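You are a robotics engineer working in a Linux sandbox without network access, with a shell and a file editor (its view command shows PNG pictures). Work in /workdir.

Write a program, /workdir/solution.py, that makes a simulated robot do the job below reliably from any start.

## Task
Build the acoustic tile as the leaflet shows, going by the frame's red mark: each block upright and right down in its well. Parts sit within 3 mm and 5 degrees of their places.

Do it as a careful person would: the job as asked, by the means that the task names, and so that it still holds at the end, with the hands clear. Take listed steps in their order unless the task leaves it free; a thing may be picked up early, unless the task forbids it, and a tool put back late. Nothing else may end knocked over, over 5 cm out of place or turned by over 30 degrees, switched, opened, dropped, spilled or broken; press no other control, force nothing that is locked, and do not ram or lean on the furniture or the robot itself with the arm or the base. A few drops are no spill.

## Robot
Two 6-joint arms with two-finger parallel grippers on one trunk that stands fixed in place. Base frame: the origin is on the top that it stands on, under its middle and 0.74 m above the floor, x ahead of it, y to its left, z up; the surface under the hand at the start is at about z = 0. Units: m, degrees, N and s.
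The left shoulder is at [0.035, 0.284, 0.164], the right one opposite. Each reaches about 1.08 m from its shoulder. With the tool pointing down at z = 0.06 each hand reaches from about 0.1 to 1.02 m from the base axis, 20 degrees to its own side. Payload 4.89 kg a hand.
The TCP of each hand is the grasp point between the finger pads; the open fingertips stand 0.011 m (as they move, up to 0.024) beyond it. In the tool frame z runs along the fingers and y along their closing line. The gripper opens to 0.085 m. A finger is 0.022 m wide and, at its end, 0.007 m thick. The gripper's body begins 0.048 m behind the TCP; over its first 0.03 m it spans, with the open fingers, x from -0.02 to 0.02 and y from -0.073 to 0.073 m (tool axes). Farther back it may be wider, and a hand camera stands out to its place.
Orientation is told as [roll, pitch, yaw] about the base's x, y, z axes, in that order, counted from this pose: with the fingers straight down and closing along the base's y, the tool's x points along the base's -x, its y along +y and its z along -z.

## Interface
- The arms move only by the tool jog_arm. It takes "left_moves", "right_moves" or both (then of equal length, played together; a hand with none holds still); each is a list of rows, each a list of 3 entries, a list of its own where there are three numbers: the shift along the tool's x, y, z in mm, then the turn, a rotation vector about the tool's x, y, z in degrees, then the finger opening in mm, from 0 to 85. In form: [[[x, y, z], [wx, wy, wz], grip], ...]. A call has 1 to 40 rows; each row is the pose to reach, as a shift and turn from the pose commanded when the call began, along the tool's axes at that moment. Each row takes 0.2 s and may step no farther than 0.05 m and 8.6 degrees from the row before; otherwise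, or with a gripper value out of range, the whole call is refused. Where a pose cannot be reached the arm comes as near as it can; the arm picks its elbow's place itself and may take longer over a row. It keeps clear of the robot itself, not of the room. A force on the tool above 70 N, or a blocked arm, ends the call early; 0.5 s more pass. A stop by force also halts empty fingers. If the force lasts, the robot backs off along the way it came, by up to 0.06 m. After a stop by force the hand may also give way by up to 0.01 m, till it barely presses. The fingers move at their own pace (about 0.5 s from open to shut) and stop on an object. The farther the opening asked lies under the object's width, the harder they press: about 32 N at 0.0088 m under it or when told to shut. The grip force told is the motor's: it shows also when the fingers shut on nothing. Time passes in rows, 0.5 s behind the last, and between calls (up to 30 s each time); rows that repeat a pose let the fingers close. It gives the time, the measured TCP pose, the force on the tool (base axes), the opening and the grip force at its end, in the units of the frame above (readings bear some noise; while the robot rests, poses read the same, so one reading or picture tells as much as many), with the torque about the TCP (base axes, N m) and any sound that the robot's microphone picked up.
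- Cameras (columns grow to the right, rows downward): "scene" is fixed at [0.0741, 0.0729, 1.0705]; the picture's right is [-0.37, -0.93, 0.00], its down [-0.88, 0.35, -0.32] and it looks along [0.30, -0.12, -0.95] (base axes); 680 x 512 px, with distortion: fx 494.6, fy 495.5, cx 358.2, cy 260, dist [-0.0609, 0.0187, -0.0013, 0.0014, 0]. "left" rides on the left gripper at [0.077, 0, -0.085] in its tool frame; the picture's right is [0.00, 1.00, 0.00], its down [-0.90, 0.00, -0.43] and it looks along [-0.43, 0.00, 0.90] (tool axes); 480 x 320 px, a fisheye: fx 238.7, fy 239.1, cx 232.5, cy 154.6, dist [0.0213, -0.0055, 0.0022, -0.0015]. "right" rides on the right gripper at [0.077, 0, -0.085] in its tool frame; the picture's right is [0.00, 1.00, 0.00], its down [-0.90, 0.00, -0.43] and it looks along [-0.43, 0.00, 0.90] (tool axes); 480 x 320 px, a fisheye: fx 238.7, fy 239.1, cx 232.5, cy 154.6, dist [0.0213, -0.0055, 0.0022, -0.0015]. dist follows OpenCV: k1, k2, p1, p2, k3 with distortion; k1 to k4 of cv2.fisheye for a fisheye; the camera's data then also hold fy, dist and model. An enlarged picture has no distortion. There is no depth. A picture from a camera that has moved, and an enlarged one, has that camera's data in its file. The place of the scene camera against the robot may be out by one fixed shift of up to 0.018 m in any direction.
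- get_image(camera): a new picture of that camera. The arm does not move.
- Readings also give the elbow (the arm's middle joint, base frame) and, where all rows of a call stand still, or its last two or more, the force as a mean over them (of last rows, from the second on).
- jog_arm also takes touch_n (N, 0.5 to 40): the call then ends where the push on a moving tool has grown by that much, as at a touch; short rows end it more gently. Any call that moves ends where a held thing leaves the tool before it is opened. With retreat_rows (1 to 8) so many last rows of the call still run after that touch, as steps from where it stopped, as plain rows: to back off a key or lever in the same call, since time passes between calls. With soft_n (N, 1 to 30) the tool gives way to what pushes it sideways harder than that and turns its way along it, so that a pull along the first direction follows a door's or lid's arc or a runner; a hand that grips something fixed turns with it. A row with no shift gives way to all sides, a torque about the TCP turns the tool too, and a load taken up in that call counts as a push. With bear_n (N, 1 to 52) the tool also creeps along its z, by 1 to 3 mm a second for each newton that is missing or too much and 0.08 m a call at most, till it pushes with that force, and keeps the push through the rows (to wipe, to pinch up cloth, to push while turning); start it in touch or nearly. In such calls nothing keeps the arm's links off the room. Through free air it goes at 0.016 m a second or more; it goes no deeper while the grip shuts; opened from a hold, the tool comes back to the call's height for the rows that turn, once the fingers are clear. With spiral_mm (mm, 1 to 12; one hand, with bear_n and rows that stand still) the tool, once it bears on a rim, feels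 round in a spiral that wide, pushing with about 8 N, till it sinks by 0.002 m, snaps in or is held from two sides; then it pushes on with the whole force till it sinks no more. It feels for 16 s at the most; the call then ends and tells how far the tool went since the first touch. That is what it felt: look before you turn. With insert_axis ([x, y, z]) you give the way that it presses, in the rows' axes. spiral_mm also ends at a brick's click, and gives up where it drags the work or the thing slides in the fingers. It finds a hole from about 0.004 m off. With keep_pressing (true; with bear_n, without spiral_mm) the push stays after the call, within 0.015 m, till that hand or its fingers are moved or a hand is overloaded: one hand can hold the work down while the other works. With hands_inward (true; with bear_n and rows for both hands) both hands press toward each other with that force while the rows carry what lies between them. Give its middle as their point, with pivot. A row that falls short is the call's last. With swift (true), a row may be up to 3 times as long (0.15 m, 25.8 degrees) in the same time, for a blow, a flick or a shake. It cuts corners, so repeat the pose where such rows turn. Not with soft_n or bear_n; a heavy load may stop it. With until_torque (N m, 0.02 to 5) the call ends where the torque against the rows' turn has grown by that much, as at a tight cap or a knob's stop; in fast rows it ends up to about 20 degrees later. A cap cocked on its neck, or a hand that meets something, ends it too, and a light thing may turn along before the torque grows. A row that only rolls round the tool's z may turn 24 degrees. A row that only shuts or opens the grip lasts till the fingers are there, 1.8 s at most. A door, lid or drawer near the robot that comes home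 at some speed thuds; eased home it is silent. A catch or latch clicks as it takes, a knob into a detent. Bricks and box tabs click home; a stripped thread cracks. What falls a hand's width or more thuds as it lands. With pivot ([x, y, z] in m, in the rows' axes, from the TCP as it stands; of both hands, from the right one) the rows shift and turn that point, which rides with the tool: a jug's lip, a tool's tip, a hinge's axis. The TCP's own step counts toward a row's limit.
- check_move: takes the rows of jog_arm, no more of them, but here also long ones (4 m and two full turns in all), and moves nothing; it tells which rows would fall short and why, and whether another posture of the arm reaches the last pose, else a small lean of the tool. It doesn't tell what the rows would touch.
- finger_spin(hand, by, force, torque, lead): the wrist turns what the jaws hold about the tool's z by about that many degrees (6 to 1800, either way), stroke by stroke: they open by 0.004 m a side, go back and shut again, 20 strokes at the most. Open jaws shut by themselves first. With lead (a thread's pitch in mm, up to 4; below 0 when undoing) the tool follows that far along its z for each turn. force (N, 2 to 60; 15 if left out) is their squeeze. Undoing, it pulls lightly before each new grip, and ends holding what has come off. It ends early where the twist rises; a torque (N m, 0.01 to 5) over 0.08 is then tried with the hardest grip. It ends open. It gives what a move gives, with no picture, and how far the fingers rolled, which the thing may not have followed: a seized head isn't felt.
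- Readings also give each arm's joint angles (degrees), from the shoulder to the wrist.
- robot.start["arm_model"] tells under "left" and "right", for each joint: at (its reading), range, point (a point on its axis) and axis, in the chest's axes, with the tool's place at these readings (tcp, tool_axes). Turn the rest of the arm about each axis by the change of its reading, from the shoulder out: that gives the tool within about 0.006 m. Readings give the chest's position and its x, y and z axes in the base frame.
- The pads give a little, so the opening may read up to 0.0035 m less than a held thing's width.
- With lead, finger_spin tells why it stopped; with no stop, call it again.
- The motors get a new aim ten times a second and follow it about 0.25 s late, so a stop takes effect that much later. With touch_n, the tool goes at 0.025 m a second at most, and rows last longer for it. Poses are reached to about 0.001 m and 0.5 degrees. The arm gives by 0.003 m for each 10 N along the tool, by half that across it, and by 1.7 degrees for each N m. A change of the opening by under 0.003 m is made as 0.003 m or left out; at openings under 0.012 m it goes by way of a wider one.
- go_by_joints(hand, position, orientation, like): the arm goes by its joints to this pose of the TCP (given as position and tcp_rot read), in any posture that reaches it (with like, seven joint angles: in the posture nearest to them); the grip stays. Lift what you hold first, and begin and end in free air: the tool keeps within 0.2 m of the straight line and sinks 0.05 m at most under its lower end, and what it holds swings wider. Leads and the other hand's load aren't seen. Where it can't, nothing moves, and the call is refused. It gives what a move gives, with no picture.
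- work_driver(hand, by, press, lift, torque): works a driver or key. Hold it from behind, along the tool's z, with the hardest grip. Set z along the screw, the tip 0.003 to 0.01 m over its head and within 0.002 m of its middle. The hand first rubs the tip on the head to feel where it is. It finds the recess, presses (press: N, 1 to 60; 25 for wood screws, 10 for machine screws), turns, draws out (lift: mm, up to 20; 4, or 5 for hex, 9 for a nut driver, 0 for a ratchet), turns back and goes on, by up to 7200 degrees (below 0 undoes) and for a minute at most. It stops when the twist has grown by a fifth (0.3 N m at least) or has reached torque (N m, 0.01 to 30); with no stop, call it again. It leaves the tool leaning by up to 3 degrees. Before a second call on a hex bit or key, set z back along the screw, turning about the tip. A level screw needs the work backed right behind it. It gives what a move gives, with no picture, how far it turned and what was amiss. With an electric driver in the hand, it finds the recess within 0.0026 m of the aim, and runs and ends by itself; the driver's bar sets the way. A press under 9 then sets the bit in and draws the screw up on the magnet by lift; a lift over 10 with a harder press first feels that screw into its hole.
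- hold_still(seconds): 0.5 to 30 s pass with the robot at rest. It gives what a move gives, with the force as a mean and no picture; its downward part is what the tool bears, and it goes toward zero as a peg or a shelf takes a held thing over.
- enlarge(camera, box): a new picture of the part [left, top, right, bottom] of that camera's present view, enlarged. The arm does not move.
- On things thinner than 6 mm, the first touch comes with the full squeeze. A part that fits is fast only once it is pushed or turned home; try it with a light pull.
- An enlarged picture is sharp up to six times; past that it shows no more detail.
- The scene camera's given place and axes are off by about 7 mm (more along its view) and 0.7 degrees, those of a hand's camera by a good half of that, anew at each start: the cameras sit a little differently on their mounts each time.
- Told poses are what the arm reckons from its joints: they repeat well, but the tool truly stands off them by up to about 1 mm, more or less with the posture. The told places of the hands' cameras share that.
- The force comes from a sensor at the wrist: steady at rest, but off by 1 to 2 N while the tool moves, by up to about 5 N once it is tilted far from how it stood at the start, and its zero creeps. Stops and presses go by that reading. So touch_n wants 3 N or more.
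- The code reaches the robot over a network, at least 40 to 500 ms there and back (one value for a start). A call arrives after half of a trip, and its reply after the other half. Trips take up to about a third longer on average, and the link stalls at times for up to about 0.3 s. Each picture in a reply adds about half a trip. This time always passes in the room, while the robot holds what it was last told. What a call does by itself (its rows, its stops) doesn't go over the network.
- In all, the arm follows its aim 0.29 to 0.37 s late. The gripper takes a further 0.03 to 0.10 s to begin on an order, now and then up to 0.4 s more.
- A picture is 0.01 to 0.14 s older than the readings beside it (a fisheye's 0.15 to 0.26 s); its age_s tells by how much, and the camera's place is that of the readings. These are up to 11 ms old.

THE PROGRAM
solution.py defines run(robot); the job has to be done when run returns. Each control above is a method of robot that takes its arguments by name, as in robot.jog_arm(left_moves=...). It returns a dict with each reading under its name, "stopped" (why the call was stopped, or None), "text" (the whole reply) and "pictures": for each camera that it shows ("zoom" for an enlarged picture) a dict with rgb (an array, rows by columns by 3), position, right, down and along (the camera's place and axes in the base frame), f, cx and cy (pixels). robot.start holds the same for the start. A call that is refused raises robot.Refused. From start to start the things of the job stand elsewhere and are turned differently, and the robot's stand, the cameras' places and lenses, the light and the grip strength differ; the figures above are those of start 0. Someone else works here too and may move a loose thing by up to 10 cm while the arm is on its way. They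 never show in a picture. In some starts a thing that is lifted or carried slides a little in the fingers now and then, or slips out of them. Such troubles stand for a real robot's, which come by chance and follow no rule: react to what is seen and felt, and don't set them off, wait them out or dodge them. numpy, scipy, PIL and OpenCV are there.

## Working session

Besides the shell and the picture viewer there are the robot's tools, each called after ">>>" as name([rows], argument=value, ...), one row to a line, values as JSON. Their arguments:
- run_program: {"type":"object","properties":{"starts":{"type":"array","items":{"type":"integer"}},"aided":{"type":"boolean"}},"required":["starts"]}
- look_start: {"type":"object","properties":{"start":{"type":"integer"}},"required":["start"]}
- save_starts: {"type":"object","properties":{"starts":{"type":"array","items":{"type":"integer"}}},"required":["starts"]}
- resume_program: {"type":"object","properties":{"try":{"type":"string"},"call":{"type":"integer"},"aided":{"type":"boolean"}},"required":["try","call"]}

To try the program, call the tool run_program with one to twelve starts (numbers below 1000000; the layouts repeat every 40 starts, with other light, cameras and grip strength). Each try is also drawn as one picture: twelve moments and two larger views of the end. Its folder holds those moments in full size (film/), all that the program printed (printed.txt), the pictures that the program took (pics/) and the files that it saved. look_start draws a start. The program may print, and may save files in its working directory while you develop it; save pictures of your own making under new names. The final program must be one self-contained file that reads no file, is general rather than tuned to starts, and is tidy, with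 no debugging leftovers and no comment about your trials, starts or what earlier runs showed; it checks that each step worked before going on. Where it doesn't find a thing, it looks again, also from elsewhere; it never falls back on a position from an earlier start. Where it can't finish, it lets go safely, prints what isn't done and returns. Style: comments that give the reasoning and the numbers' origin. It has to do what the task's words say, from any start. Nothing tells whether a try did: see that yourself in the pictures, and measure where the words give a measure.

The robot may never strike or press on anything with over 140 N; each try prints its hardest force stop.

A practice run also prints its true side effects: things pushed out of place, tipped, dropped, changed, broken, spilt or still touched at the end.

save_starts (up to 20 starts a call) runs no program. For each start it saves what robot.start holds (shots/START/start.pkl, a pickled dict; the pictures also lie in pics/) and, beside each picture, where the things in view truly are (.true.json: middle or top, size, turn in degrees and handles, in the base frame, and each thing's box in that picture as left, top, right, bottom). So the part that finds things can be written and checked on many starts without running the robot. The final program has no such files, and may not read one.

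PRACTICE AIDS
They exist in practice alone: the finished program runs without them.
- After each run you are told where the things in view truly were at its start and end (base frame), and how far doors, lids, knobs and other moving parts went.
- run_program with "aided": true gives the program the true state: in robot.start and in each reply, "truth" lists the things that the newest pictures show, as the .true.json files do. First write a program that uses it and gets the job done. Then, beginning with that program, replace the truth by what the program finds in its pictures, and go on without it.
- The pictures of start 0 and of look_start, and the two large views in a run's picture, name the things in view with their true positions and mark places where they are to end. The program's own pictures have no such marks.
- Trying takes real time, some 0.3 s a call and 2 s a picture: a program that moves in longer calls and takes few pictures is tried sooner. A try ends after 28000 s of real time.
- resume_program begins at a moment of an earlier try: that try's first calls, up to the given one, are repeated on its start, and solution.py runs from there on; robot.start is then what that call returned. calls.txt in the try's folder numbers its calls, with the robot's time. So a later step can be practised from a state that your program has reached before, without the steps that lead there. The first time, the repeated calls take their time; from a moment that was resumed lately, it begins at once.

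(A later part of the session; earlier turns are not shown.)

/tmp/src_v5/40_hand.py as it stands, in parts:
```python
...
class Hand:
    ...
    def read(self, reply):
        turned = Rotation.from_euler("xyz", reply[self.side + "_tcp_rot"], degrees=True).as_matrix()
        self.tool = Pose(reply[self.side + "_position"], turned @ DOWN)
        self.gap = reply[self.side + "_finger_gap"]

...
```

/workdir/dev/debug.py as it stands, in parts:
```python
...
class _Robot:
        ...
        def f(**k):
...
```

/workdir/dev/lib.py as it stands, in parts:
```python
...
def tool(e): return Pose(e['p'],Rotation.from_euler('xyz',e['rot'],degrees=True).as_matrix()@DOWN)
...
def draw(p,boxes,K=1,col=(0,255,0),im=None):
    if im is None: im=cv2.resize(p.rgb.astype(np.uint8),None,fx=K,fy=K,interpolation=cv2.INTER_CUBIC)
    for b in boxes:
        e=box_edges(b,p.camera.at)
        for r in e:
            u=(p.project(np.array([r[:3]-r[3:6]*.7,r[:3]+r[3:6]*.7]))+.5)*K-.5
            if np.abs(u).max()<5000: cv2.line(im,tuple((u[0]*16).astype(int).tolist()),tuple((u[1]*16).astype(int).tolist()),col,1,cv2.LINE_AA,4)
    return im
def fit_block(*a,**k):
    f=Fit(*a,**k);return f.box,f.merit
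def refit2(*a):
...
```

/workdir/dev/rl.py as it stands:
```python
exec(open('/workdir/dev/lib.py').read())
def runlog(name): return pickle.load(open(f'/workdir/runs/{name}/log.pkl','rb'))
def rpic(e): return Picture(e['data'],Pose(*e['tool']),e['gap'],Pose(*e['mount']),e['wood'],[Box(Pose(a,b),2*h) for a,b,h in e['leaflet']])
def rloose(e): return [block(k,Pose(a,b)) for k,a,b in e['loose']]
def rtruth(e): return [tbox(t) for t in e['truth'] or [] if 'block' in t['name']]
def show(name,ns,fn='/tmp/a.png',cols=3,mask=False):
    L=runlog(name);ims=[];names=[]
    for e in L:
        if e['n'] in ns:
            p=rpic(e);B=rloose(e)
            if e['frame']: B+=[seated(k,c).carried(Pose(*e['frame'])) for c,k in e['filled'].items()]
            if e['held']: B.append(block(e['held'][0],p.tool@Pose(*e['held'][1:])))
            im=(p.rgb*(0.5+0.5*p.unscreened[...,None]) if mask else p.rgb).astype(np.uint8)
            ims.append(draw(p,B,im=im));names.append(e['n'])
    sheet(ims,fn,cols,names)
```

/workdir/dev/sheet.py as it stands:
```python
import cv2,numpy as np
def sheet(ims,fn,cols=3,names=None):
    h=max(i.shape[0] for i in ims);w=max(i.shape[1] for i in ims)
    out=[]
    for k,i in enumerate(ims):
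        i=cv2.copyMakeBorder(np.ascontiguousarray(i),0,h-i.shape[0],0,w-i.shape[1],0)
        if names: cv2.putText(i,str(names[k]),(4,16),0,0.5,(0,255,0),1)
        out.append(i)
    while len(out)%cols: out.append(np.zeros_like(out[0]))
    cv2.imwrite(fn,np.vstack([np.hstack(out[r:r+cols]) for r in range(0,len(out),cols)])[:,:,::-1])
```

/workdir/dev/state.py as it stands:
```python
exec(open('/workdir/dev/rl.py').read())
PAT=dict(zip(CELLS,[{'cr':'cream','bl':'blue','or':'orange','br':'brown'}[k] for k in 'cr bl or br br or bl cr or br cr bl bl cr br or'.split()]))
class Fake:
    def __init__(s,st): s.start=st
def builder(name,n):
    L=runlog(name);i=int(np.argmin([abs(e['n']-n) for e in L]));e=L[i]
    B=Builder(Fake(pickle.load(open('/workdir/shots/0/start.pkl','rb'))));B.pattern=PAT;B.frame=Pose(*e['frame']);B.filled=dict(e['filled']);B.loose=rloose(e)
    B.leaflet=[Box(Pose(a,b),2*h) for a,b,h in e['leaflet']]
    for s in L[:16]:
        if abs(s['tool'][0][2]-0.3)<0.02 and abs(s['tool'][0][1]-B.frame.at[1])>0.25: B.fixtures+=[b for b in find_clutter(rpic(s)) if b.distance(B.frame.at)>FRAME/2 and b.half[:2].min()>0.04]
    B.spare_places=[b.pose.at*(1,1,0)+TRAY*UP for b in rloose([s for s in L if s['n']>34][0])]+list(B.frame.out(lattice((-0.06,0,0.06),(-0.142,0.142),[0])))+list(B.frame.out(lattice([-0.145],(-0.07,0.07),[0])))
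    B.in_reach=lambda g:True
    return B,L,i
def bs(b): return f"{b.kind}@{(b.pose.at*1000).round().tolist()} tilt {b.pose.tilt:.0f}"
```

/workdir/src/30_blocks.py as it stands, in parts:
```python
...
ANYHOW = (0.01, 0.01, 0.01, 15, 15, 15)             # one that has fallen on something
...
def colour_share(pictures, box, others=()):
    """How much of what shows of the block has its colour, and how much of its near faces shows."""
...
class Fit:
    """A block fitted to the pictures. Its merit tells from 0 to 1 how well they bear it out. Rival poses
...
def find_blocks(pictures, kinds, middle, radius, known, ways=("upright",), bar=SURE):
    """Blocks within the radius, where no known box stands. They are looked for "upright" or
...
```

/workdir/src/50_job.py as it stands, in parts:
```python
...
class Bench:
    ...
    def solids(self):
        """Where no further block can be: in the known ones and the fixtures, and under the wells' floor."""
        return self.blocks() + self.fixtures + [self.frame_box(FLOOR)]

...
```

```bash
cd /workdir && python3 - <<'EOF'
s=open('dev/lib.py').read()
s=s.replace("def fit_block(*a,**k):\n    f=Fit(*a,**k);return f.box,f.merit","if 'Fit' in globals():\n  def fit_block(*a,**k):\n    f=Fit(*a,**k);return f.box,f.merit")
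open('dev/lib.py','w').write(s)
EOF
SRC=/tmp/src_v5 python3 dev/t23.py 015_start29 015_start30 015_start34; grep -A22 '#136\] SEARCH' runs/015_start38/dbg.txt | cut -c1-180; cat > /tmp/t.py <<'EOF'
exec(open('/workdir/dev/rl.py').read())
ims=[];names=[]
for n,ks in [('015_start38',(159,162)),('015_start30',(225,228)),('015_start29',(321,324))]:
  for k in ks:
    e=[e for e in runlog(n) if e['n']==k][0]; p=rpic(e)
    ims+= [draw(p,rloose(e))]; names+=[f'{n[4:]} {k}']
sheet(ims,'/tmp/a.png',3,names)
EOF
python3 /tmp/t.py
```

```text
015_start30 [225, 228] nothing 3.6s | was ['orange tilt0.7 yaw79 ERR[-0.2, -0.3, -0.5] truetilt 0'] []
015_start34 [173] nothing 0.7s | was ['orange tilt0.0 yaw-6 ERR[-1.1, -0.5, -1.9] truetilt 0'] []
[ 229.2 #136] SEARCH ['orange'] [0.3624 0.0345 0.1156]
[ 231.6 #139]   discover 1 0.1s [] []
[ 236.1 #142]   discover 2 1.8s [] []
[ 245.2 #146]   discover 3 2.5s [] []
[ 252.1 #149]   discover 1 0.1s [] []
[ 256.7 #152]   discover 2 1.7s [] []
[ 265.8 #156]   discover 3 2.3s [] []
[ 272.5 #159]   discover 1 0.3s [] []
[ 277.2 #162]   discover 2 1.9s ['orange@[240.1, -170.6, 31.7] tilt0.6 yaw10 ERR[-22.9, -41.6, 1.7] truetilt 0'] []
[ 277.2 #162] SEARCHED, missing []
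[ 277.2 #163] plan  0.2s right orange@[240.1, -170.6, 31.7] tilt0.6 yaw10 cost 1.5 tilt 0 yaw 10 open 56 held [-0.0, 0.0, 19.6]
[ 293.3 #170]   picked 0.04
[ 297.3 #173]   held moved [-0.0, 1.2, 1.0] turn 0.2 merit 1.00 in tool [-1.1, 1.2, 21.8] ERR[99.6, 164.9, 66.2] truetilt 0
[ 297.3 #173]   frame [339.5, 101.2, -0.4] -0.0 share 0.99 seen 92
[ 303.8 #176]   lowered [0.2, 0.0, -0.4] 0.2 [0.2, 0.4, 0.4] 0.04
[ 307.2 #179]   let go; (2, 0)  filled 5 loose 11  
[ 307.2 #180] plan  0.3s right orange@[340.7, -288.2, 28.0] tilt0.0 yaw3 cost 2.2 tilt 0 yaw 3 open 56 held [0.0, 0.0, 31.1]
[ 311.3 #182]   GONE ['blue@[339.7, -208.9, 38.8] tilt0.0 yaw-0']
[ 311.3 #182]   PICK FAILED 0.056
[ 311.3 #182] SEARCH ['blue'] [ 0.33966372 -0.20892582  0.03878011]
[ 314.1 #185]   discover 1 0.5s ['blue@[326.3, -118.2, 38.5] tilt0.0 yaw0 ERR[-0.7, 1.8, -1.5] truetilt 0'] []
[ 314.1 #185] SEARCHED, missing []
[ 314.1 #186] plan  0.4s right orange@[339.7, -289.0, 28.6] tilt0.0 yaw3 cost 3.0 tilt 10 yaw 3 open 56 held [0.0, 0.0, 20.0]
```

View /tmp/a.png

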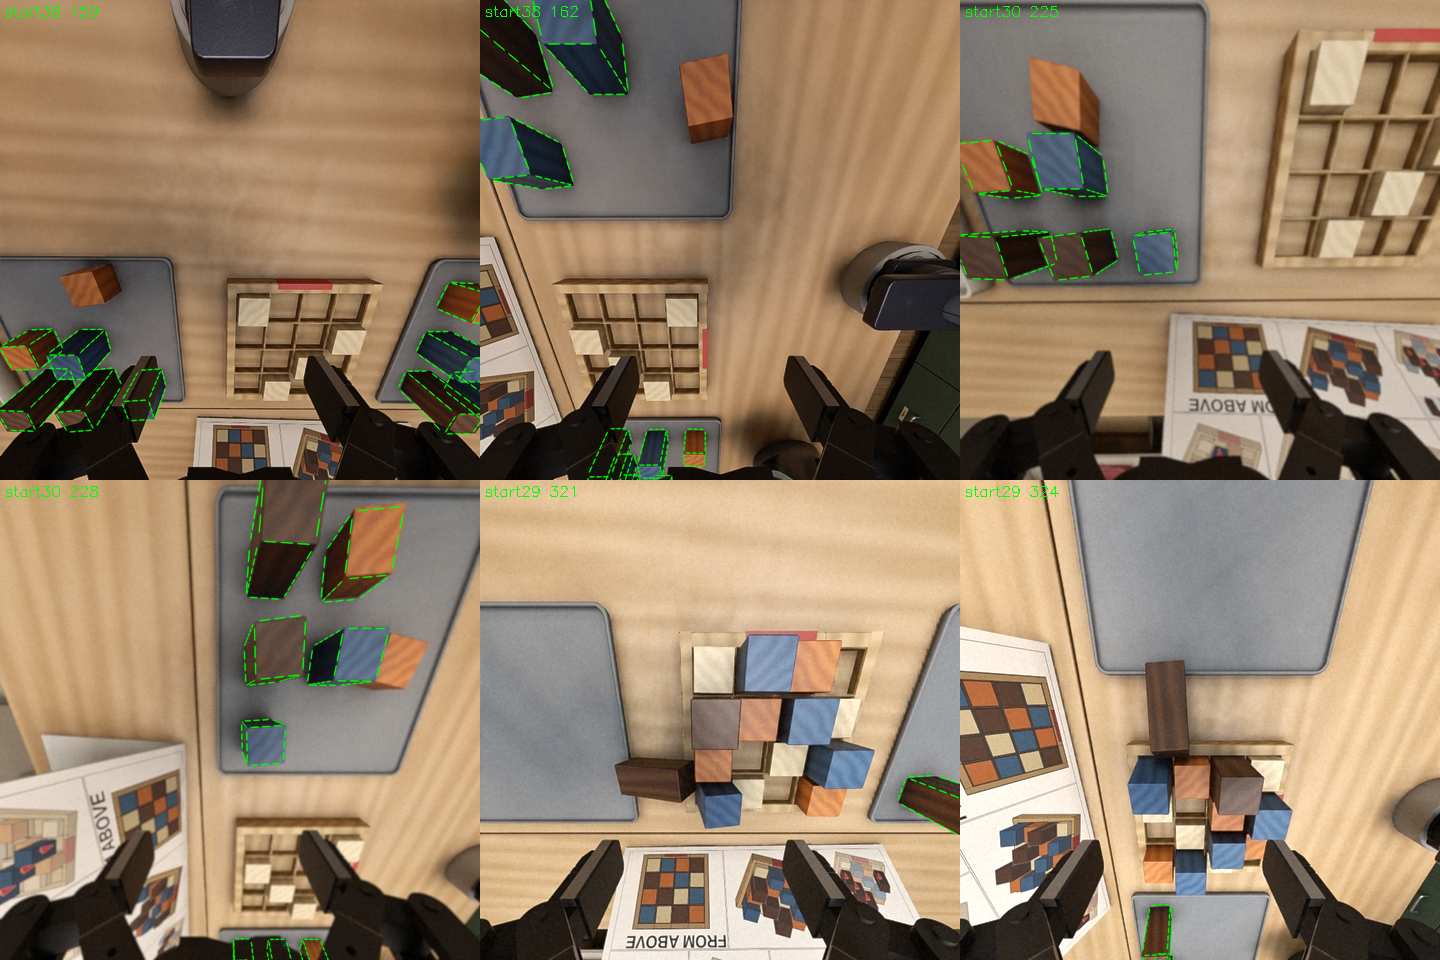

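```bash
cd /workdir && cat > /tmp/t.py <<'EOF'
exec(open('/workdir/dev/state.py').read())
B,L,i=builder('015_start29',324);P=[rpic(e) for e in L if e['n'] in (321,324)]
b=[b for b in rloose(L[i+1]) if b.pose.tilt>30][0]
for sp in (ANYHOW,):
    f=Fit(P,b,B.solids(),sp);print(f.merit,f.support,colour_share(P,f.box,B.solids()),bs(f.box))
_c=confirm
def confirm(pictures,guesses,known,spread,bar):
    for g in guesses:
        f=Fit(pictures,g,known,spread)
        if np.linalg.norm(g.pose.at-b.pose.at)<0.03: print(bs(g),'->',bs(f.box),round(f.merit,2),round(f.support,1))
    return _c(pictures,guesses,known,spread,bar)
print([bs(x) for x in find_blocks(P,['brown'],P[-1].tool.at,0.16,B.solids(),('anyhow',),0.72)])
EOF
python3 /tmp/t.py
```

```text
0.9999999999818111 54.97854589746404 (np.float64(0.8489783192966454), np.float64(1.0)) brown@[387.0, -136.0, 36.0] tilt 66
brown@[393.0, -114.0, 20.0] tilt 15 -> brown@[392.0, -111.0, 24.0] tilt 17 0.6 6.9
brown@[389.0, -114.0, 55.0] tilt 45 -> brown@[388.0, -112.0, 56.0] tilt 44 0.38 -12.9
brown@[389.0, -122.0, 25.0] tilt 45 -> brown@[389.0, -130.0, 31.0] tilt 57 0.65 15.3
brown@[389.0, -122.0, 25.0] tilt 45 -> brown@[390.0, -125.0, 22.0] tilt 51 0.47 -3.0
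brown@[393.0, -126.0, 20.0] tilt 15 -> brown@[393.0, -133.0, 22.0] tilt 20 0.45 -4.3
brown@[385.0, -162.0, 35.0] tilt 30 -> brown@[385.0, -160.0, 37.0] tilt 26 0.33 -14.4
brown@[397.0, -126.0, 20.0] tilt 60 -> brown@[395.0, -131.0, 21.0] tilt 66 0.44 -8.0
brown@[393.0, -122.0, 20.0] tilt 75 -> brown@[395.0, -126.0, 14.0] tilt 85 0.31 -17.3
brown@[389.0, -114.0, 55.0] tilt 30 -> brown@[389.0, -113.0, 51.0] tilt 29 0.39 -9.6
brown@[397.0, -126.0, 20.0] tilt 30 -> brown@[394.0, -123.0, 25.0] tilt 28 0.28 -19.8
brown@[393.0, -118.0, 55.0] tilt 15 -> brown@[390.0, -116.0, 54.0] tilt 16 0.39 -9.1
[]
```

```bash
cd /workdir && ls src dev && wc -l src/*.py && cat dev/make.sh
```

```text
dev:
base.py
debug.py
drops.py
geo.py
lib.py
make.sh
mounts.pkl
odd.py
pairs.py
pal.py
pal2.py
reach.py
rl.py
sheet.py
state.py
t1.py
t10.py
t11.py
t12.py
t13.py
t14.py
t15.py
t16.py
t17.py
t18.py
t19.py
t1lib.py
t2.py
t20.py
t21.py
t22.py
t23.py
t24.py
t25.py
t26.py
t27.py
t3.py
t4.py
t5.py
t6.py
t7.py
t8.py
t9.py
tones.py
tones2.py

src:
00_head.py
10_core.py
20_frame.py
30_blocks.py
40_hand.py
50_job.py
   66 src/00_head.py
  337 src/10_core.py
  103 src/20_frame.py
  246 src/30_blocks.py
  127 src/40_hand.py
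  523 src/50_job.py
 1402 total
#!/bin/bash
cd /workdir
cat src/[0-9]*.py > solution.py
for f in "$@"; do cat dev/$f.py >> solution.py; done
python3 -m py_compile solution.py && rm -rf __pycache__ && wc -l solution.py
```

```bash
cd /workdir && for f in $(ls src/*.py | head -3); do echo "#### $f"; cat $f; done
```

```text
#### src/00_head.py
"""Builds the acoustic tile: sixteen blocks go into the wells of a frame as the leaflet shows.

Everything is found with the hand cameras, by fitting the edges of known shapes to the pictures.
The pattern is read from the leaflet's view from above and laid on the frame by its red mark.
Each block is looked at before it is gripped, again in the hand together with the frame (so that
the camera's errors cancel), lowered by touch, and looked at once more in its well. A block that
is not where it was is searched for, and stood up again if it has fallen over.

Units are metres, degrees and newtons, in the base frame unless told otherwise.
"""
import heapq
from functools import cached_property
from itertools import combinations, count, product

import cv2
import numpy as np
from scipy.spatial.transform import Rotation

UP = np.array([0.0, 0.0, 1.0])
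DOWN = np.diag([-1.0, 1.0, -1.0])       # the tool's axes at roll = pitch = yaw = 0
CORNERS = np.array(list(product((-1.0, 1.0), repeat=3)))

# The kit, as measured in close pictures. The kinds stand in the order of the leaflet's steps.
SIDE = 0.040
HEIGHT = {"cream": 0.030, "orange": 0.050, "blue": 0.070, "brown": 0.090}
EASED = 0.0004                          # a block's rounded edges show this much inside its size
FRAME, PITCH, WELL = 0.202, 0.0445, 0.041
FLOOR, BEVEL, RIM = 0.016, 0.028, 0.030  # heights: a well's floor, the foot of its lead-in, the top
MARK = (-0.1015, -0.0935, 0.035)        # the red bar: from x, to x, half its length
CELLS = list(product(range(4), repeat=2))   # (row, column); row 0 lies along the mark
TRAY = 0.005                            # a tray's floor over the table
SHEET, LEAN = (0.420, 0.297), 30        # the leaflet is an A3 card that leans back
PANEL = (0.010, 0.099, 0.132)           # its view from above: foot and top over the table, way to the card's middle

# Shades of each material, lit and in shadow: log(R/G) and log(G/B) against the frame's wood (which
# takes out the light's and the camera's cast), and log brightness against the picture's light parts.
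PALETTE = {
    "cream": [(-0.10, -0.13, 0.2), (-0.11, -0.13, -0.2), (-0.10, -0.05, -0.45)],
    "orange": [(0.14, -0.04, 0.0), (0.27, 0.15, -0.25), (0.28, 0.10, -1.0), (0.48, 0.33, -1.1)],
    "blue": [(-0.35, -0.49, -0.25), (-0.43, -0.56, -1.1), (-0.25, -0.42, -1.25), (-0.10, -0.28, -1.35)],
    "brown": [(0.03, -0.21, -0.55), (0.13, -0.09, -0.95), (0.13, -0.12, -1.8), (0.24, 0.06, -1.6), (0.45, 0.10, -2.05)],
    "white": [(-0.13, -0.23, 0.2), (-0.11, -0.21, -0.25)],                          # the tub
    "teal": [(-0.7, -0.3, -0.7)],                                                   # the cloth in it
    "wood": [(0.02, -0.07, 0.0), (0.02, -0.01, -0.15), (0.03, 0.04, -0.5), (0.16, 0.26, -1.1)],     # table and frame
    "other": [(-0.15, -0.28, -0.05), (-0.19, -0.31, -0.3), (0.45, -0.22, -0.3),     # trays, the red mark
              (-0.08, -0.16, -1.0), (-0.06, -0.18, -2.25), (-0.38, -0.38, 0.0)]}    # the robot and its blue rings
WOOD = (180, 150, 110)                  # that wood in neutral light
CLEAR_EDGE = 0.05                       # contrast that stands out from the grain of wood and camera
SURE = 0.62                             # merit of a fit: real blocks reach 0.8, chance likenesses 0.5

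# Parts of a hand camera's picture to enlarge (left, top, right, bottom).
WIDE = [60, 0, 420, 200]                # the table before the fingers, about 0.5 m of it from 0.3 m up
AHEAD = [105, 0, 360, 200]              # the whole frame from 0.17 m up
NEAR = [90, 5, 375, 290]                # the fingers, what they hold and what stands round them
CARD = ([50, 0, 270, 160], [200, 0, 420, 160], [40, 0, 440, 240])   # the leaflet: halves first, as its mark is thin

# The arms.
BASE = (0.06, 0.42, 0.135)              # an arm's first axis (x, |y|), and how far inside it the arm works
FOLDED = 0.233                          # with its wrist nearer to that axis, an arm meets itself (by check_move)
ROLL = 160                              # the last joint ends at 175 degrees
OPEN, SQUEEZE = 0.085, 0.011            # full grip comes 8.8 mm under the width; the pads give 2 mm more
TOUCH = 4                               # the force reads up to 2 N off while the tool moves
ROOM = 0.02                             # kept round hand and load on the way: rows cut corners, loads may slide
TIGHT = 0.0025                          # least room at a grip: a millimetre each for arm and camera, and a little


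#### src/10_core.py
# ---------------------------------------------------------------- geometry

def turn(vector):
    """Rotation matrix (or matrices) of a rotation vector in degrees."""
    return Rotation.from_rotvec(vector, degrees=True).as_matrix()


def turn_z(angle):
    return turn(np.multiply.outer(angle, UP))


def angle_between(a, b):
    """The angle in degrees between two orientations."""
    return np.degrees(Rotation.from_matrix(a.T @ b).magnitude())


def heading(vector):
    return np.degrees(np.arctan2(vector[1], vector[0]))


def lattice(*ticks):
    """All combinations of the ticks, one to a row."""
    return np.stack(np.meshgrid(*ticks, indexing="ij"), -1).reshape(-1, len(ticks))


class Pose:
    """A place and three axes (the matrix's columns); a @ b is b, told in a's axes."""

    def __init__(self, at=(0, 0, 0), axes=np.eye(3)):
        self.at, self.axes = np.array(at, float), np.array(axes, float)

    def __matmul__(self, other):
        return Pose(self.out(other.at), self.axes @ other.axes)

    def inverse(self):
        return Pose(-self.at @ self.axes, self.axes.T)

    def out(self, points):
        return np.asarray(points) @ self.axes.T + self.at

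    def into(self, points):
        return (np.asarray(points) - self.at) @ self.axes

    def shifted(self, by):
        return Pose(self.at + by, self.axes)

    def nudged(self, by, axes=np.eye(3)):
        """Shifted by by[:3] and turned in place by by[3:], along and about the given axes."""
        return Pose(self.at + axes @ by[:3], turn(axes @ by[3:]) @ self.axes)

    @property
    def tilt(self):
        """Degrees between its z and the plumb line, either way up."""
        return np.degrees(np.arccos(min(1.0, abs(self.axes[2, 2]))))


class Box:
    """A cuboid: a block (then it has a kind), a part of the hand or another obstacle."""

    def __init__(self, pose, size, kind=None):
        self.pose, self.half, self.kind = pose, np.array(size, float) / 2, kind

    def at(self, pose):
        return Box(pose, 2 * self.half, self.kind)

    def carried(self, pose):
        return self.at(pose @ self.pose)

    def corners(self):
        return self.pose.out(CORNERS * self.half)

    def grown(self, by):
        return Box(self.pose, 2 * (self.half + by), self.kind)

    def distance(self, points):
        """Distance of points from the surface; below 0 inside."""
        over = np.abs(self.pose.into(points)) - self.half
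        return np.linalg.norm(np.maximum(over, 0), axis=-1) + np.minimum(over.max(-1), 0)

    def hides(self, eye, points, grow=0.0):
        """Which of the points lie behind it, seen from the eye."""
        start = self.pose.into(eye)
        ray = self.pose.into(points) - start + 1e-12
        a, b = (-self.half - grow - start) / ray, (self.half + grow - start) / ray
        enter, leave = np.minimum(a, b).max(-1), np.maximum(a, b).min(-1)
        return (enter < leave) & (enter < 1) & (leave > 0)


def span(low, high):
    """The box between two corners."""
    return Box(Pose(np.add(low, high) / 2), np.abs(np.subtract(high, low)))


def clearance(moving, fixed, sweep=(0, 0, 0)):
    """The least room between two lists of boxes while the first shifts along the sweep; 0 if they meet.
    Where two boxes would meet is a solid spanned by seven edges, and each pair of these gives a face."""
    edges = np.empty((len(moving), len(fixed), 7, 3))
    edges[:, :, :3] = np.array([(box.pose.axes * box.half).T for box in moving])[:, None]
    edges[:, :, 3:6] = [(box.pose.axes * box.half).T for box in fixed]
    edges[:, :, 6] = np.divide(sweep, 2)
    apart = [box.pose.at for box in fixed] - np.array([box.pose.at for box in moving])[:, None] - edges[:, :, 6]
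    first, second = np.triu_indices(7, 1)
    normals = np.cross(edges[:, :, first], edges[:, :, second])
    normals /= np.linalg.norm(normals, axis=-1, keepdims=True) + 1e-12
    room = np.abs(normals @ apart[..., None])[..., 0] - np.abs(normals @ edges.swapaxes(2, 3)).sum(-1)
    return max(room.max(-1).min(), 0.0)


def block(kind, pose=Pose()):
    return Box(pose, (SIDE, SIDE, HEIGHT[kind]), kind)


def fingertip(gap):
    """How far the fingertips stand beyond the TCP. The pads swing on 57.5 mm links: this gives
    the maker's 11 mm (open) and 24 mm (shut)."""
    return np.sqrt(0.0575 ** 2 - (gap / 2 - 0.0055) ** 2) - 0.033


def hand_boxes(gap):
    """The hand in its own axes at this opening, as measured with the other hand's camera."""
    tip, y = fingertip(gap), gap / 2
    boxes = [span((-0.02, -0.04, -0.095), (0.02, 0.04, -0.048)),         # palm
             span((-0.038, -0.038, -0.20), (0.038, 0.038, -0.095)),      # wrist
             span((-0.054, -0.018, -0.12), (-0.03, 0.018, -0.083)),      # connector
             span((0.038, -0.015, -0.125), (0.093, 0.015, -0.095)),      # camera and its bracket
             span((0.062, -0.015, -0.095), (0.093, 0.015, -0.087))]
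    inner, outer = (y + 0.008, tip - 0.043), (y + 0.0245, tip - 0.049)   # a finger's two pivots, (y, z)
    for s in (1, -1):
        boxes += [span((-0.011, s * y, tip - 0.006), (0.011, s * (y + 0.007), tip)),           # fingertip
                  span((-0.011, s * y, tip - 0.038), (0.011, s * (y + 0.013), tip - 0.006))]   # finger
        for low, high, width in ((inner, (0.013, -0.0745), 0.039), (outer, (0.061, tip - 0.096), 0.028), (inner, outer, 0.02)):
            low, high = np.array([0, s * low[0], low[1]]), np.array([0, s * high[0], high[1]])
            slant = turn((np.degrees(np.arctan2(high[1] - low[1], low[2] - high[2])), 0, 0))
            boxes.append(Box(Pose((low + high) / 2, slant), (width, 0.012, 0.012 + np.linalg.norm(high - low))))   # link
    return boxes


# ---------------------------------------------------------------- pictures and edge fitting

class Picture:
    """An enlarged (so undistorted) picture of a hand camera. What its screens cover (the hand as it
    stood, and the leaflet with its drawings of blocks) counts as unseen."""

    def __init__(self, data, tool, gap, mount=Pose(), wood=WOOD, screens=()):
        self.rgb, self.wood = np.asarray(data["rgb"], np.float32), np.asarray(wood, np.float32)
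        axes = Rotation.from_matrix(np.column_stack([data["right"], data["down"], data["along"]]))
        self.told = Pose(data["position"], axes.as_matrix())
        self.camera = self.told @ mount
        self.f, self.middle = data["f"], np.array([data["cx"], data["cy"]])
        self.tool = tool
        # The fingers count as 5 mm wider open, or their margin would cover the edges of what they hold.
        self.screens = [box.carried(tool) for box in hand_boxes(gap + 0.005) if box.pose.at[2] > -0.09] + list(screens)
        self.smooth = cv2.GaussianBlur(self.rgb, (0, 0), 0.7)

    @cached_property
    def colours(self):
        """For each name of the palette, how likely each pixel shows it."""
        log = np.log(cv2.GaussianBlur(self.rgb, (0, 0), 1.2) + 6) - np.log(self.wood + 6)
        grey = self.smooth.mean(2) + 6
        tones = log[..., 0] - log[..., 1], log[..., 1] - log[..., 2], np.log(grey / np.percentile(grey, 75))
        # Light and shade change the brightness about seven times as much as the hue.
        apart = np.array([np.min([(tones[0] - a) ** 2 + (tones[1] - b) ** 2 + ((tones[2] - c) / 7) ** 2
                                  for a, b, c in shades], 0) for shades in PALETTE.values()])
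        likely = np.exp((apart.min(0) - apart) / 0.004)
        maps = dict(zip(PALETTE, likely / likely.sum(0)))
        maps["cream"] += maps["white"] / 2          # in strong light it looks white
        return maps

    @cached_property
    def edge_maps(self):
        """For 12 directions of the normal: 0 to 1, how clear an edge passes within two pixels."""
        dx, dy = (cv2.Sobel(self.smooth, cv2.CV_32F, *d, scale=0.25) / (self.smooth + 25) for d in ((1, 0), (0, 1)))
        xx, yy, xy = (dx * dx).mean(2), (dy * dy).mean(2), (dx * dy).mean(2)
        strength, way = np.minimum(np.sqrt(xx + yy) / (3 * CLEAR_EDGE), 1), np.arctan2(2 * xy, xx - yy) / 2
        return np.array([cv2.blur(cv2.dilate(strength * (np.abs(np.cos(way - k * np.pi / 12)) > 0.95),
                                             np.ones((3, 3))), (3, 3)) for k in range(12)])

    @cached_property
    def unscreened(self):
        """1 for the pixels that show the scene, 0 for the others and for the border (so for all outside)."""
        rows, columns = self.rgb.shape[:2]
        far = self.camera.at + 2 * self.rays(lattice(np.arange(0, rows, 3), np.arange(0, columns, 3))[:, ::-1] + 1)
        hidden = np.any([box.hides(self.camera.at, far, 0.001) for box in self.screens], 0)
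        mask = cv2.resize(np.float32(~hidden).reshape((rows + 2) // 3, -1), (columns, rows))
        mask[[0, -1]] = mask[:, [0, -1]] = 0
        return mask

    def project(self, points, camera=None):
        local = (camera or self.camera).into(points)
        return self.f * local[..., :2] / np.maximum(local[..., 2:], 1e-3) + self.middle

    def rays(self, pixels):
        flat = (np.asarray(pixels, float) - self.middle) / self.f
        return np.concatenate([flat, np.ones_like(flat[..., :1])], -1) @ self.camera.axes.T

    def on_plane(self, pixels, z):
        rays = self.rays(pixels)
        return self.camera.at + rays * ((z - self.camera.at[2]) / np.minimum(rays[..., 2:], -1e-3))

    def scale(self, points):
        """Pixels to the metre at these points."""
        return self.f / np.maximum(self.camera.into(points)[..., 2], 0.02)

    def inside(self, pixels, margin=2):
        return ((pixels > margin) & (pixels < np.array(self.rgb.shape[1::-1]) - 1 - margin)).all(-1)

    def sees(self, points, others=(), margin=2):
        seen = self.inside(self.project(points), margin)
        for box in self.screens:
            seen &= ~box.hides(self.camera.at, points, 0.0015)
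        for box in others:
            seen &= ~box.hides(self.camera.at, points, -2 * EASED)
        return seen


def sample(image, pixels):
    """The image's values at any array of (column, row) places."""
    flat = np.asarray(pixels, np.float32).reshape(-1, 2)
    grid = np.zeros((len(flat) // 1024 + 1, 1024, 2), np.float32)      # remap wants short sides
    grid.reshape(-1, 2)[:len(flat)] = flat
    values = cv2.remap(image, grid, None, cv2.INTER_LINEAR, borderMode=cv2.BORDER_REPLICATE)
    return values.reshape((-1,) + image.shape[2:])[:len(flat)].reshape(np.shape(pixels)[:-1] + image.shape[2:])


def pieces(start, end, number, dark=(0, 0, 0), weight=1.0):
    """An edge, cut up. A row: middle, half length along it, way to its darker side (0: either), weight."""
    start, end = np.array(start, float), np.array(end, float)
    step = (end - start) * 0.88 / number         # the corners themselves are left out
    return [np.r_[(start + end) / 2 + (k - (number - 1) / 2) * step, step / 2, dark, weight] for k in range(number)]


def box_edges(box, eye, weight=1.0, above=-np.inf):
    """The edges of the faces that are turned to the eye. A face that shows under 2 mm wide is left out,
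    or one edge in the picture would count for two."""
    local, half, rows = box.pose.into(eye), box.half - EASED, []
    way = np.abs(local) / np.linalg.norm(local)
    shown = np.sign(local) * ((way - half / np.linalg.norm(local)) * 2 * (way @ half - way * half) > 0.002)
    shown[way.argmax()] = np.sign(local[way.argmax()])
    for k in range(3):
        i, j = (k + 1) % 3, (k + 2) % 3
        for si, sj in ((1, 1), (1, -1), (-1, 1), (-1, -1)):
            if si == shown[i] or sj == shown[j]:
                ends = np.zeros((2, 3))
                ends[:, i], ends[:, j], ends[:, k] = si * half[i], sj * half[j], (-half[k], half[k])
                rows += pieces(*box.pose.out(ends), round(half[k] / 0.007), weight=weight)
    rows = np.reshape(rows, (-1, 10))
    return rows[rows[:, 2] > above]


def match_edges(picture, pose, edges, others, reach):
    """Looks for each visible piece of edge up to reach (m) to either side of where the pose puts it.
    Gives the pieces, their normals in the picture, the places found, their offsets (m) and contrast."""
    middle, half = pose.out(edges[:, :3]), edges[:, 3:6] @ pose.axes.T
    seen = picture.sees(np.stack([middle - half, middle + half]), others, 4).all(0)
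    edges, middle, half = edges[seen], middle[seen], half[seen]
    at = picture.project(middle)
    along = (picture.project(middle + half) - picture.project(middle - half)) / 2
    length = np.linalg.norm(along, axis=1)
    normal = along[:, ::-1] * (1, -1) / np.maximum(length, 1e-6)[:, None]
    scale = picture.scale(middle)
    wide = np.maximum(reach * scale, 1.6)                          # under that the blur rules
    steps = np.linspace(-1, 1, 2 * int(min(wide.max(initial=1), 20) * 1.5) + 3)
    spots = (at[:, None, None] + np.linspace(-1, 1, 7)[:, None] * along[:, None, None]
             + (wide[:, None] * steps)[..., None, None] * normal[:, None, None])
    one_side = sample(picture.smooth, spots + normal[:, None, None]).mean(2)
    other_side = sample(picture.smooth, spots - normal[:, None, None]).mean(2)
    change = one_side - other_side
    darker = np.sign(((picture.project(middle + 1e-3 * edges[:, 6:9] @ pose.axes.T) - at) * normal).sum(1).round(6))
    step = np.where(darker[:, None] != 0, -darker[:, None] * change.mean(2), np.sqrt((change ** 2).mean(2)))
    # Contrast is told against the local brightness, so that edges between dark faces count too.
    contrast = step / ((one_side + other_side).mean(2) / 2 + 25)
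    peak = (step[:, 1:-1] >= step[:, :-2]) & (step[:, 1:-1] > step[:, 2:])
    merit = peak * np.sqrt(np.clip(contrast[:, 1:-1], 0, 0.4)) * (1 - 0.4 * steps[1:-1] ** 2)
    rows, best = np.arange(len(edges)), merit.argmax(1) + 1
    before, top, after = step[rows, best - 1], step[rows, best], step[rows, best + 1]
    between = np.clip((after - before) / np.maximum(2 * (2 * top - before - after), 1e-6), -0.5, 0.5)
    offset = wide * (steps[best] + between * (steps[1] - steps[0]))
    found = np.where(merit.max(1) > 0, contrast[rows, best], 0)
    keep = length > 1.2                                            # not those seen end on
    return edges[keep], normal[keep], (at + offset[:, None] * normal)[keep], (offset / scale)[keep], found[keep]


def settle(residuals, start, steps, rounds=3):
    """Gauss-Newton with Cauchy weights. residuals(x) gives (measured, prior), both in sigmas."""
    x = np.array(start, float)
    for _ in range(rounds):
        measured, prior = residuals(x)
        now = np.r_[measured, prior]
        slopes = np.stack([np.concatenate(residuals(x + step)) - now for step in np.diag(steps)], 1)
        weights = np.r_[1 / (1 + measured ** 2), np.ones(len(prior))]
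        x -= steps * np.linalg.solve(slopes.T * weights @ slopes + 1e-9 * np.eye(len(x)), slopes.T * weights @ now)
    return x


def edge_misses(picture, pose, match, reach, camera=None):
    edges, normal, target, _, contrast = match
    middle = pose.out(edges[:, :3])
    miss = ((picture.project(middle, camera) - target) * normal).sum(1)
    sigma = np.maximum(0.35 * reach * picture.scale(middle), 0.5)
    return miss / sigma * edges[:, 9] * np.clip(contrast / CLEAR_EDGE - 0.4, 0, 1)


def fit(pictures, pose, model, spread, reaches=(0.006, 0.003, 0.0015), axes=np.eye(3)):
    """Moves a model from the pose till its edges lie on those of the pictures.
    model(pose, picture) gives its edges in its own axes and the boxes that may hide them. spread is
    how far it may be off along and about the axes (0: not at all).
    Gives the pose, the share of the visible edge pieces that are there, and their number."""
    spread = np.array(spread, float)
    free, x = np.flatnonzero(spread), np.zeros(np.count_nonzero(spread))

    def posed(values):
        by = np.zeros(6)
        by[free] = values
        return pose.nudged(by, axes)

    def matches(reach):
        return [match_edges(p, posed(x), *model(posed(x), p), reach) for p in pictures]

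    for reach in reaches:
        found = matches(reach)

        def residuals(values):
            now = posed(values)
            return (np.concatenate([edge_misses(p, now, m, reach) for p, m in zip(pictures, found)]),
                    values / spread[free])
        x = settle(residuals, x, np.where(free < 3, 1e-5, 1e-2))
    there, whole = 0.0, 1e-9
    for picture, (edges, _, _, offset, contrast) in zip(pictures, matches(0.0015)):
        # A piece that points nearly at the camera shows short, and counts for as little.
        sight, way = edges[:, :3] - posed(x).into(picture.camera.at), edges[:, 3:6]
        sine = np.linalg.norm(np.cross(sight, way), axis=1) / np.linalg.norm(sight, axis=1) / np.linalg.norm(way, axis=1)
        weight = np.minimum(2 * sine, 1)
        there += weight @ ((contrast > CLEAR_EDGE) & (np.abs(offset) < max(0.001, 1.1 / picture.scale(pose.at))))
        whole += weight.sum()
    return posed(x), there / whole, whole


#### src/20_frame.py
# ---------------------------------------------------------------- the frame

def well_middle(cell):
    """In the frame's axes: x leads away from the red mark, y to the left, z up from the table."""
    return np.array([(cell[0] - 1.5) * PITCH, (cell[1] - 1.5) * PITCH, 0.0])


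def seated(kind, cell):
    """A block right down in a well, in the frame's axes."""
    return block(kind, Pose(well_middle(cell) + (FLOOR + HEIGHT[kind] / 2) * UP))


def frame_model(filled, others=()):
    """The model for fit(): the walls of the empty wells, the red mark and the seated blocks."""
    inside = [seated(kind, cell) for cell, kind in filled.items()]

    def model(pose, picture):
        eye, rows = pose.into(picture.camera.at), []
        scale = picture.scale(pose.out([well_middle(cell) for cell in CELLS]))
        for cell, pixels in zip(CELLS, scale):
            for out in () if cell in filled else np.array([(1, 0, 0), (-1, 0, 0), (0, 1, 0), (0, -1, 0)]):
                wall, along = well_middle(cell) + out * WELL / 2, np.cross(UP, out)
                slant = (wall - eye) * (BEVEL - FLOOR) / (eye[2] - BEVEL)
                if slant @ out * pixels > min(3.5, 0.002 * pixels) and slant @ out < WELL * 0.6:
                    # A wall is darker than the bevel over it and the floor before it. Where the bevel
                    # ends to the eye depends on the light, so the wall's foot counts for more; one
                    # end of the foot lies behind the next wall.
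                    ends = np.array([-WELL / 2, WELL / 2])
                    foot = np.clip(ends + slant @ along, *ends)
                    rows += pieces(*(wall + np.outer(ends, along) + BEVEL * UP), 2, -UP, 0.6)
                    rows += pieces(*(wall + np.outer(foot, along) + FLOOR * UP), 2, UP)
        outer, inner, half = MARK
        rows += pieces((inner, -half, RIM), (inner, half, RIM), 4)
        for y in (-half, half):
            rows += pieces((outer, y, RIM), (inner, y, RIM), 1)
        edges = [np.reshape(rows, (-1, 10))] + [box_edges(b, eye, 0.7, RIM + 0.004) for b in inside]
        return np.concatenate(edges), [b.carried(pose) for b in inside] + list(others)
    return model


def redness(rgb):
    """About 0 for the woods, 0.1 for orange and brown tops, 0.2 to 0.4 for the mark."""
    return (rgb[..., 0] - 2 * rgb[..., 1] + rgb[..., 2]) / (rgb.sum(-1) + 30)


def find_frame(picture, filled, others=()):
    """Tries each red bar of the mark's size, with the frame on either side of it. None if none fits."""
    step, best = 0.0015, (None, 0.0)
    ticks = np.arange(-0.42, 0.42, step)
    ground = np.c_[lattice(ticks, ticks) + picture.camera.at[:2], np.full(len(ticks) ** 2, RIM)]
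    pixels = picture.project(ground)
    red = (redness(sample(picture.smooth, pixels)) * picture.inside(pixels)).reshape(len(ticks), -1)
    for level in (0.2, 0.12):
        _, labels, stats, _ = cv2.connectedComponentsWithStats((red > level).astype(np.uint8))
        for k in np.flatnonzero(np.abs(stats[:, 4] * step ** 2 - 0.0011) < 0.0009):
            points = ground[labels.ravel() == k]
            middle = points.mean(0)
            _, extent, axes = np.linalg.svd(points - middle, full_matrices=False)
            length, width = extent[:2] * np.sqrt(12 / len(points))
            if not (0.05 < length < 0.09 and width < 0.025):
                continue
            for yaw in heading(axes[0]) + np.array([90, -90]):
                guess = Pose(middle - RIM * UP, turn_z(yaw)) @ Pose((-(MARK[0] + MARK[1]) / 2, 0, 0))
                pose, share, seen = fit([picture], guess, frame_model(filled, others),
                                        (0.02, 0.02, 0.004, 0, 0, 5), (0.014, 0.01, 0.006, 0.003, 0.002))
                if seen >= 30 and share > max(best[1], 0.65):
                    best = Pose(pose.at * (1, 1, 0), pose.axes), share
        if best[0] is not None:
            break
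    return best[0]


def wood_colour(picture, frame):
    """The frame's wood as this camera shows it, from the two sides of the rim that flank the mark."""
    rim = frame.out(lattice(np.linspace(-0.09, 0.09, 40), np.array([-1, 1]) * (FRAME / 2 - 0.007), [RIM]))
    return np.median(sample(picture.smooth, picture.project(rim[picture.sees(rim)])), 0)


def calibrate(pictures, frame, filled):
    """Where a hand camera truly sits, from views of the frame with the hand turned different ways:
    the mount's error turns with the hand and the frame does not. Gives (mount, frame), or None."""
    model, found = frame_model(filled), []
    for picture in pictures:
        pose, share, seen = fit([picture], frame, model, (0.02, 0.02, 0.01, 1, 1, 3),
                                (0.014, 0.01, 0.006, 0.003, 0.0015))
        if share < 0.65 or seen < 40:
            return None
        found.append(match_edges(picture, pose, *model(pose, picture), 0.0015))

    def unpack(x):
        return Pose().nudged(x[:6]), frame.nudged(np.r_[x[6:8], 0, 0, 0, x[8]])

    def residuals(x):
        mount, pose = unpack(x)
        misses = [edge_misses(p, pose, m, 0.004, p.told @ mount) for p, m in zip(pictures, found)]
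        # The mounts are out by about 4 mm and 0.4 degrees. Neighbouring pieces of edge share their
        # errors, so this knowledge gets a high weight against them.
        return np.concatenate(misses), x[:6] / (0.004, 0.004, 0.004, 0.3, 0.3, 0.3)
    x = settle(residuals, np.zeros(9), np.array([1e-5] * 3 + [1e-2] * 3 + [1e-5, 1e-5, 1e-2]), 12)
    # Views that disagree by more than the arm's own millimetre mean that the frame was moved meanwhile.
    return unpack(x) if np.percentile(np.abs(residuals(x)[0]), 80) < 0.7 else None
```

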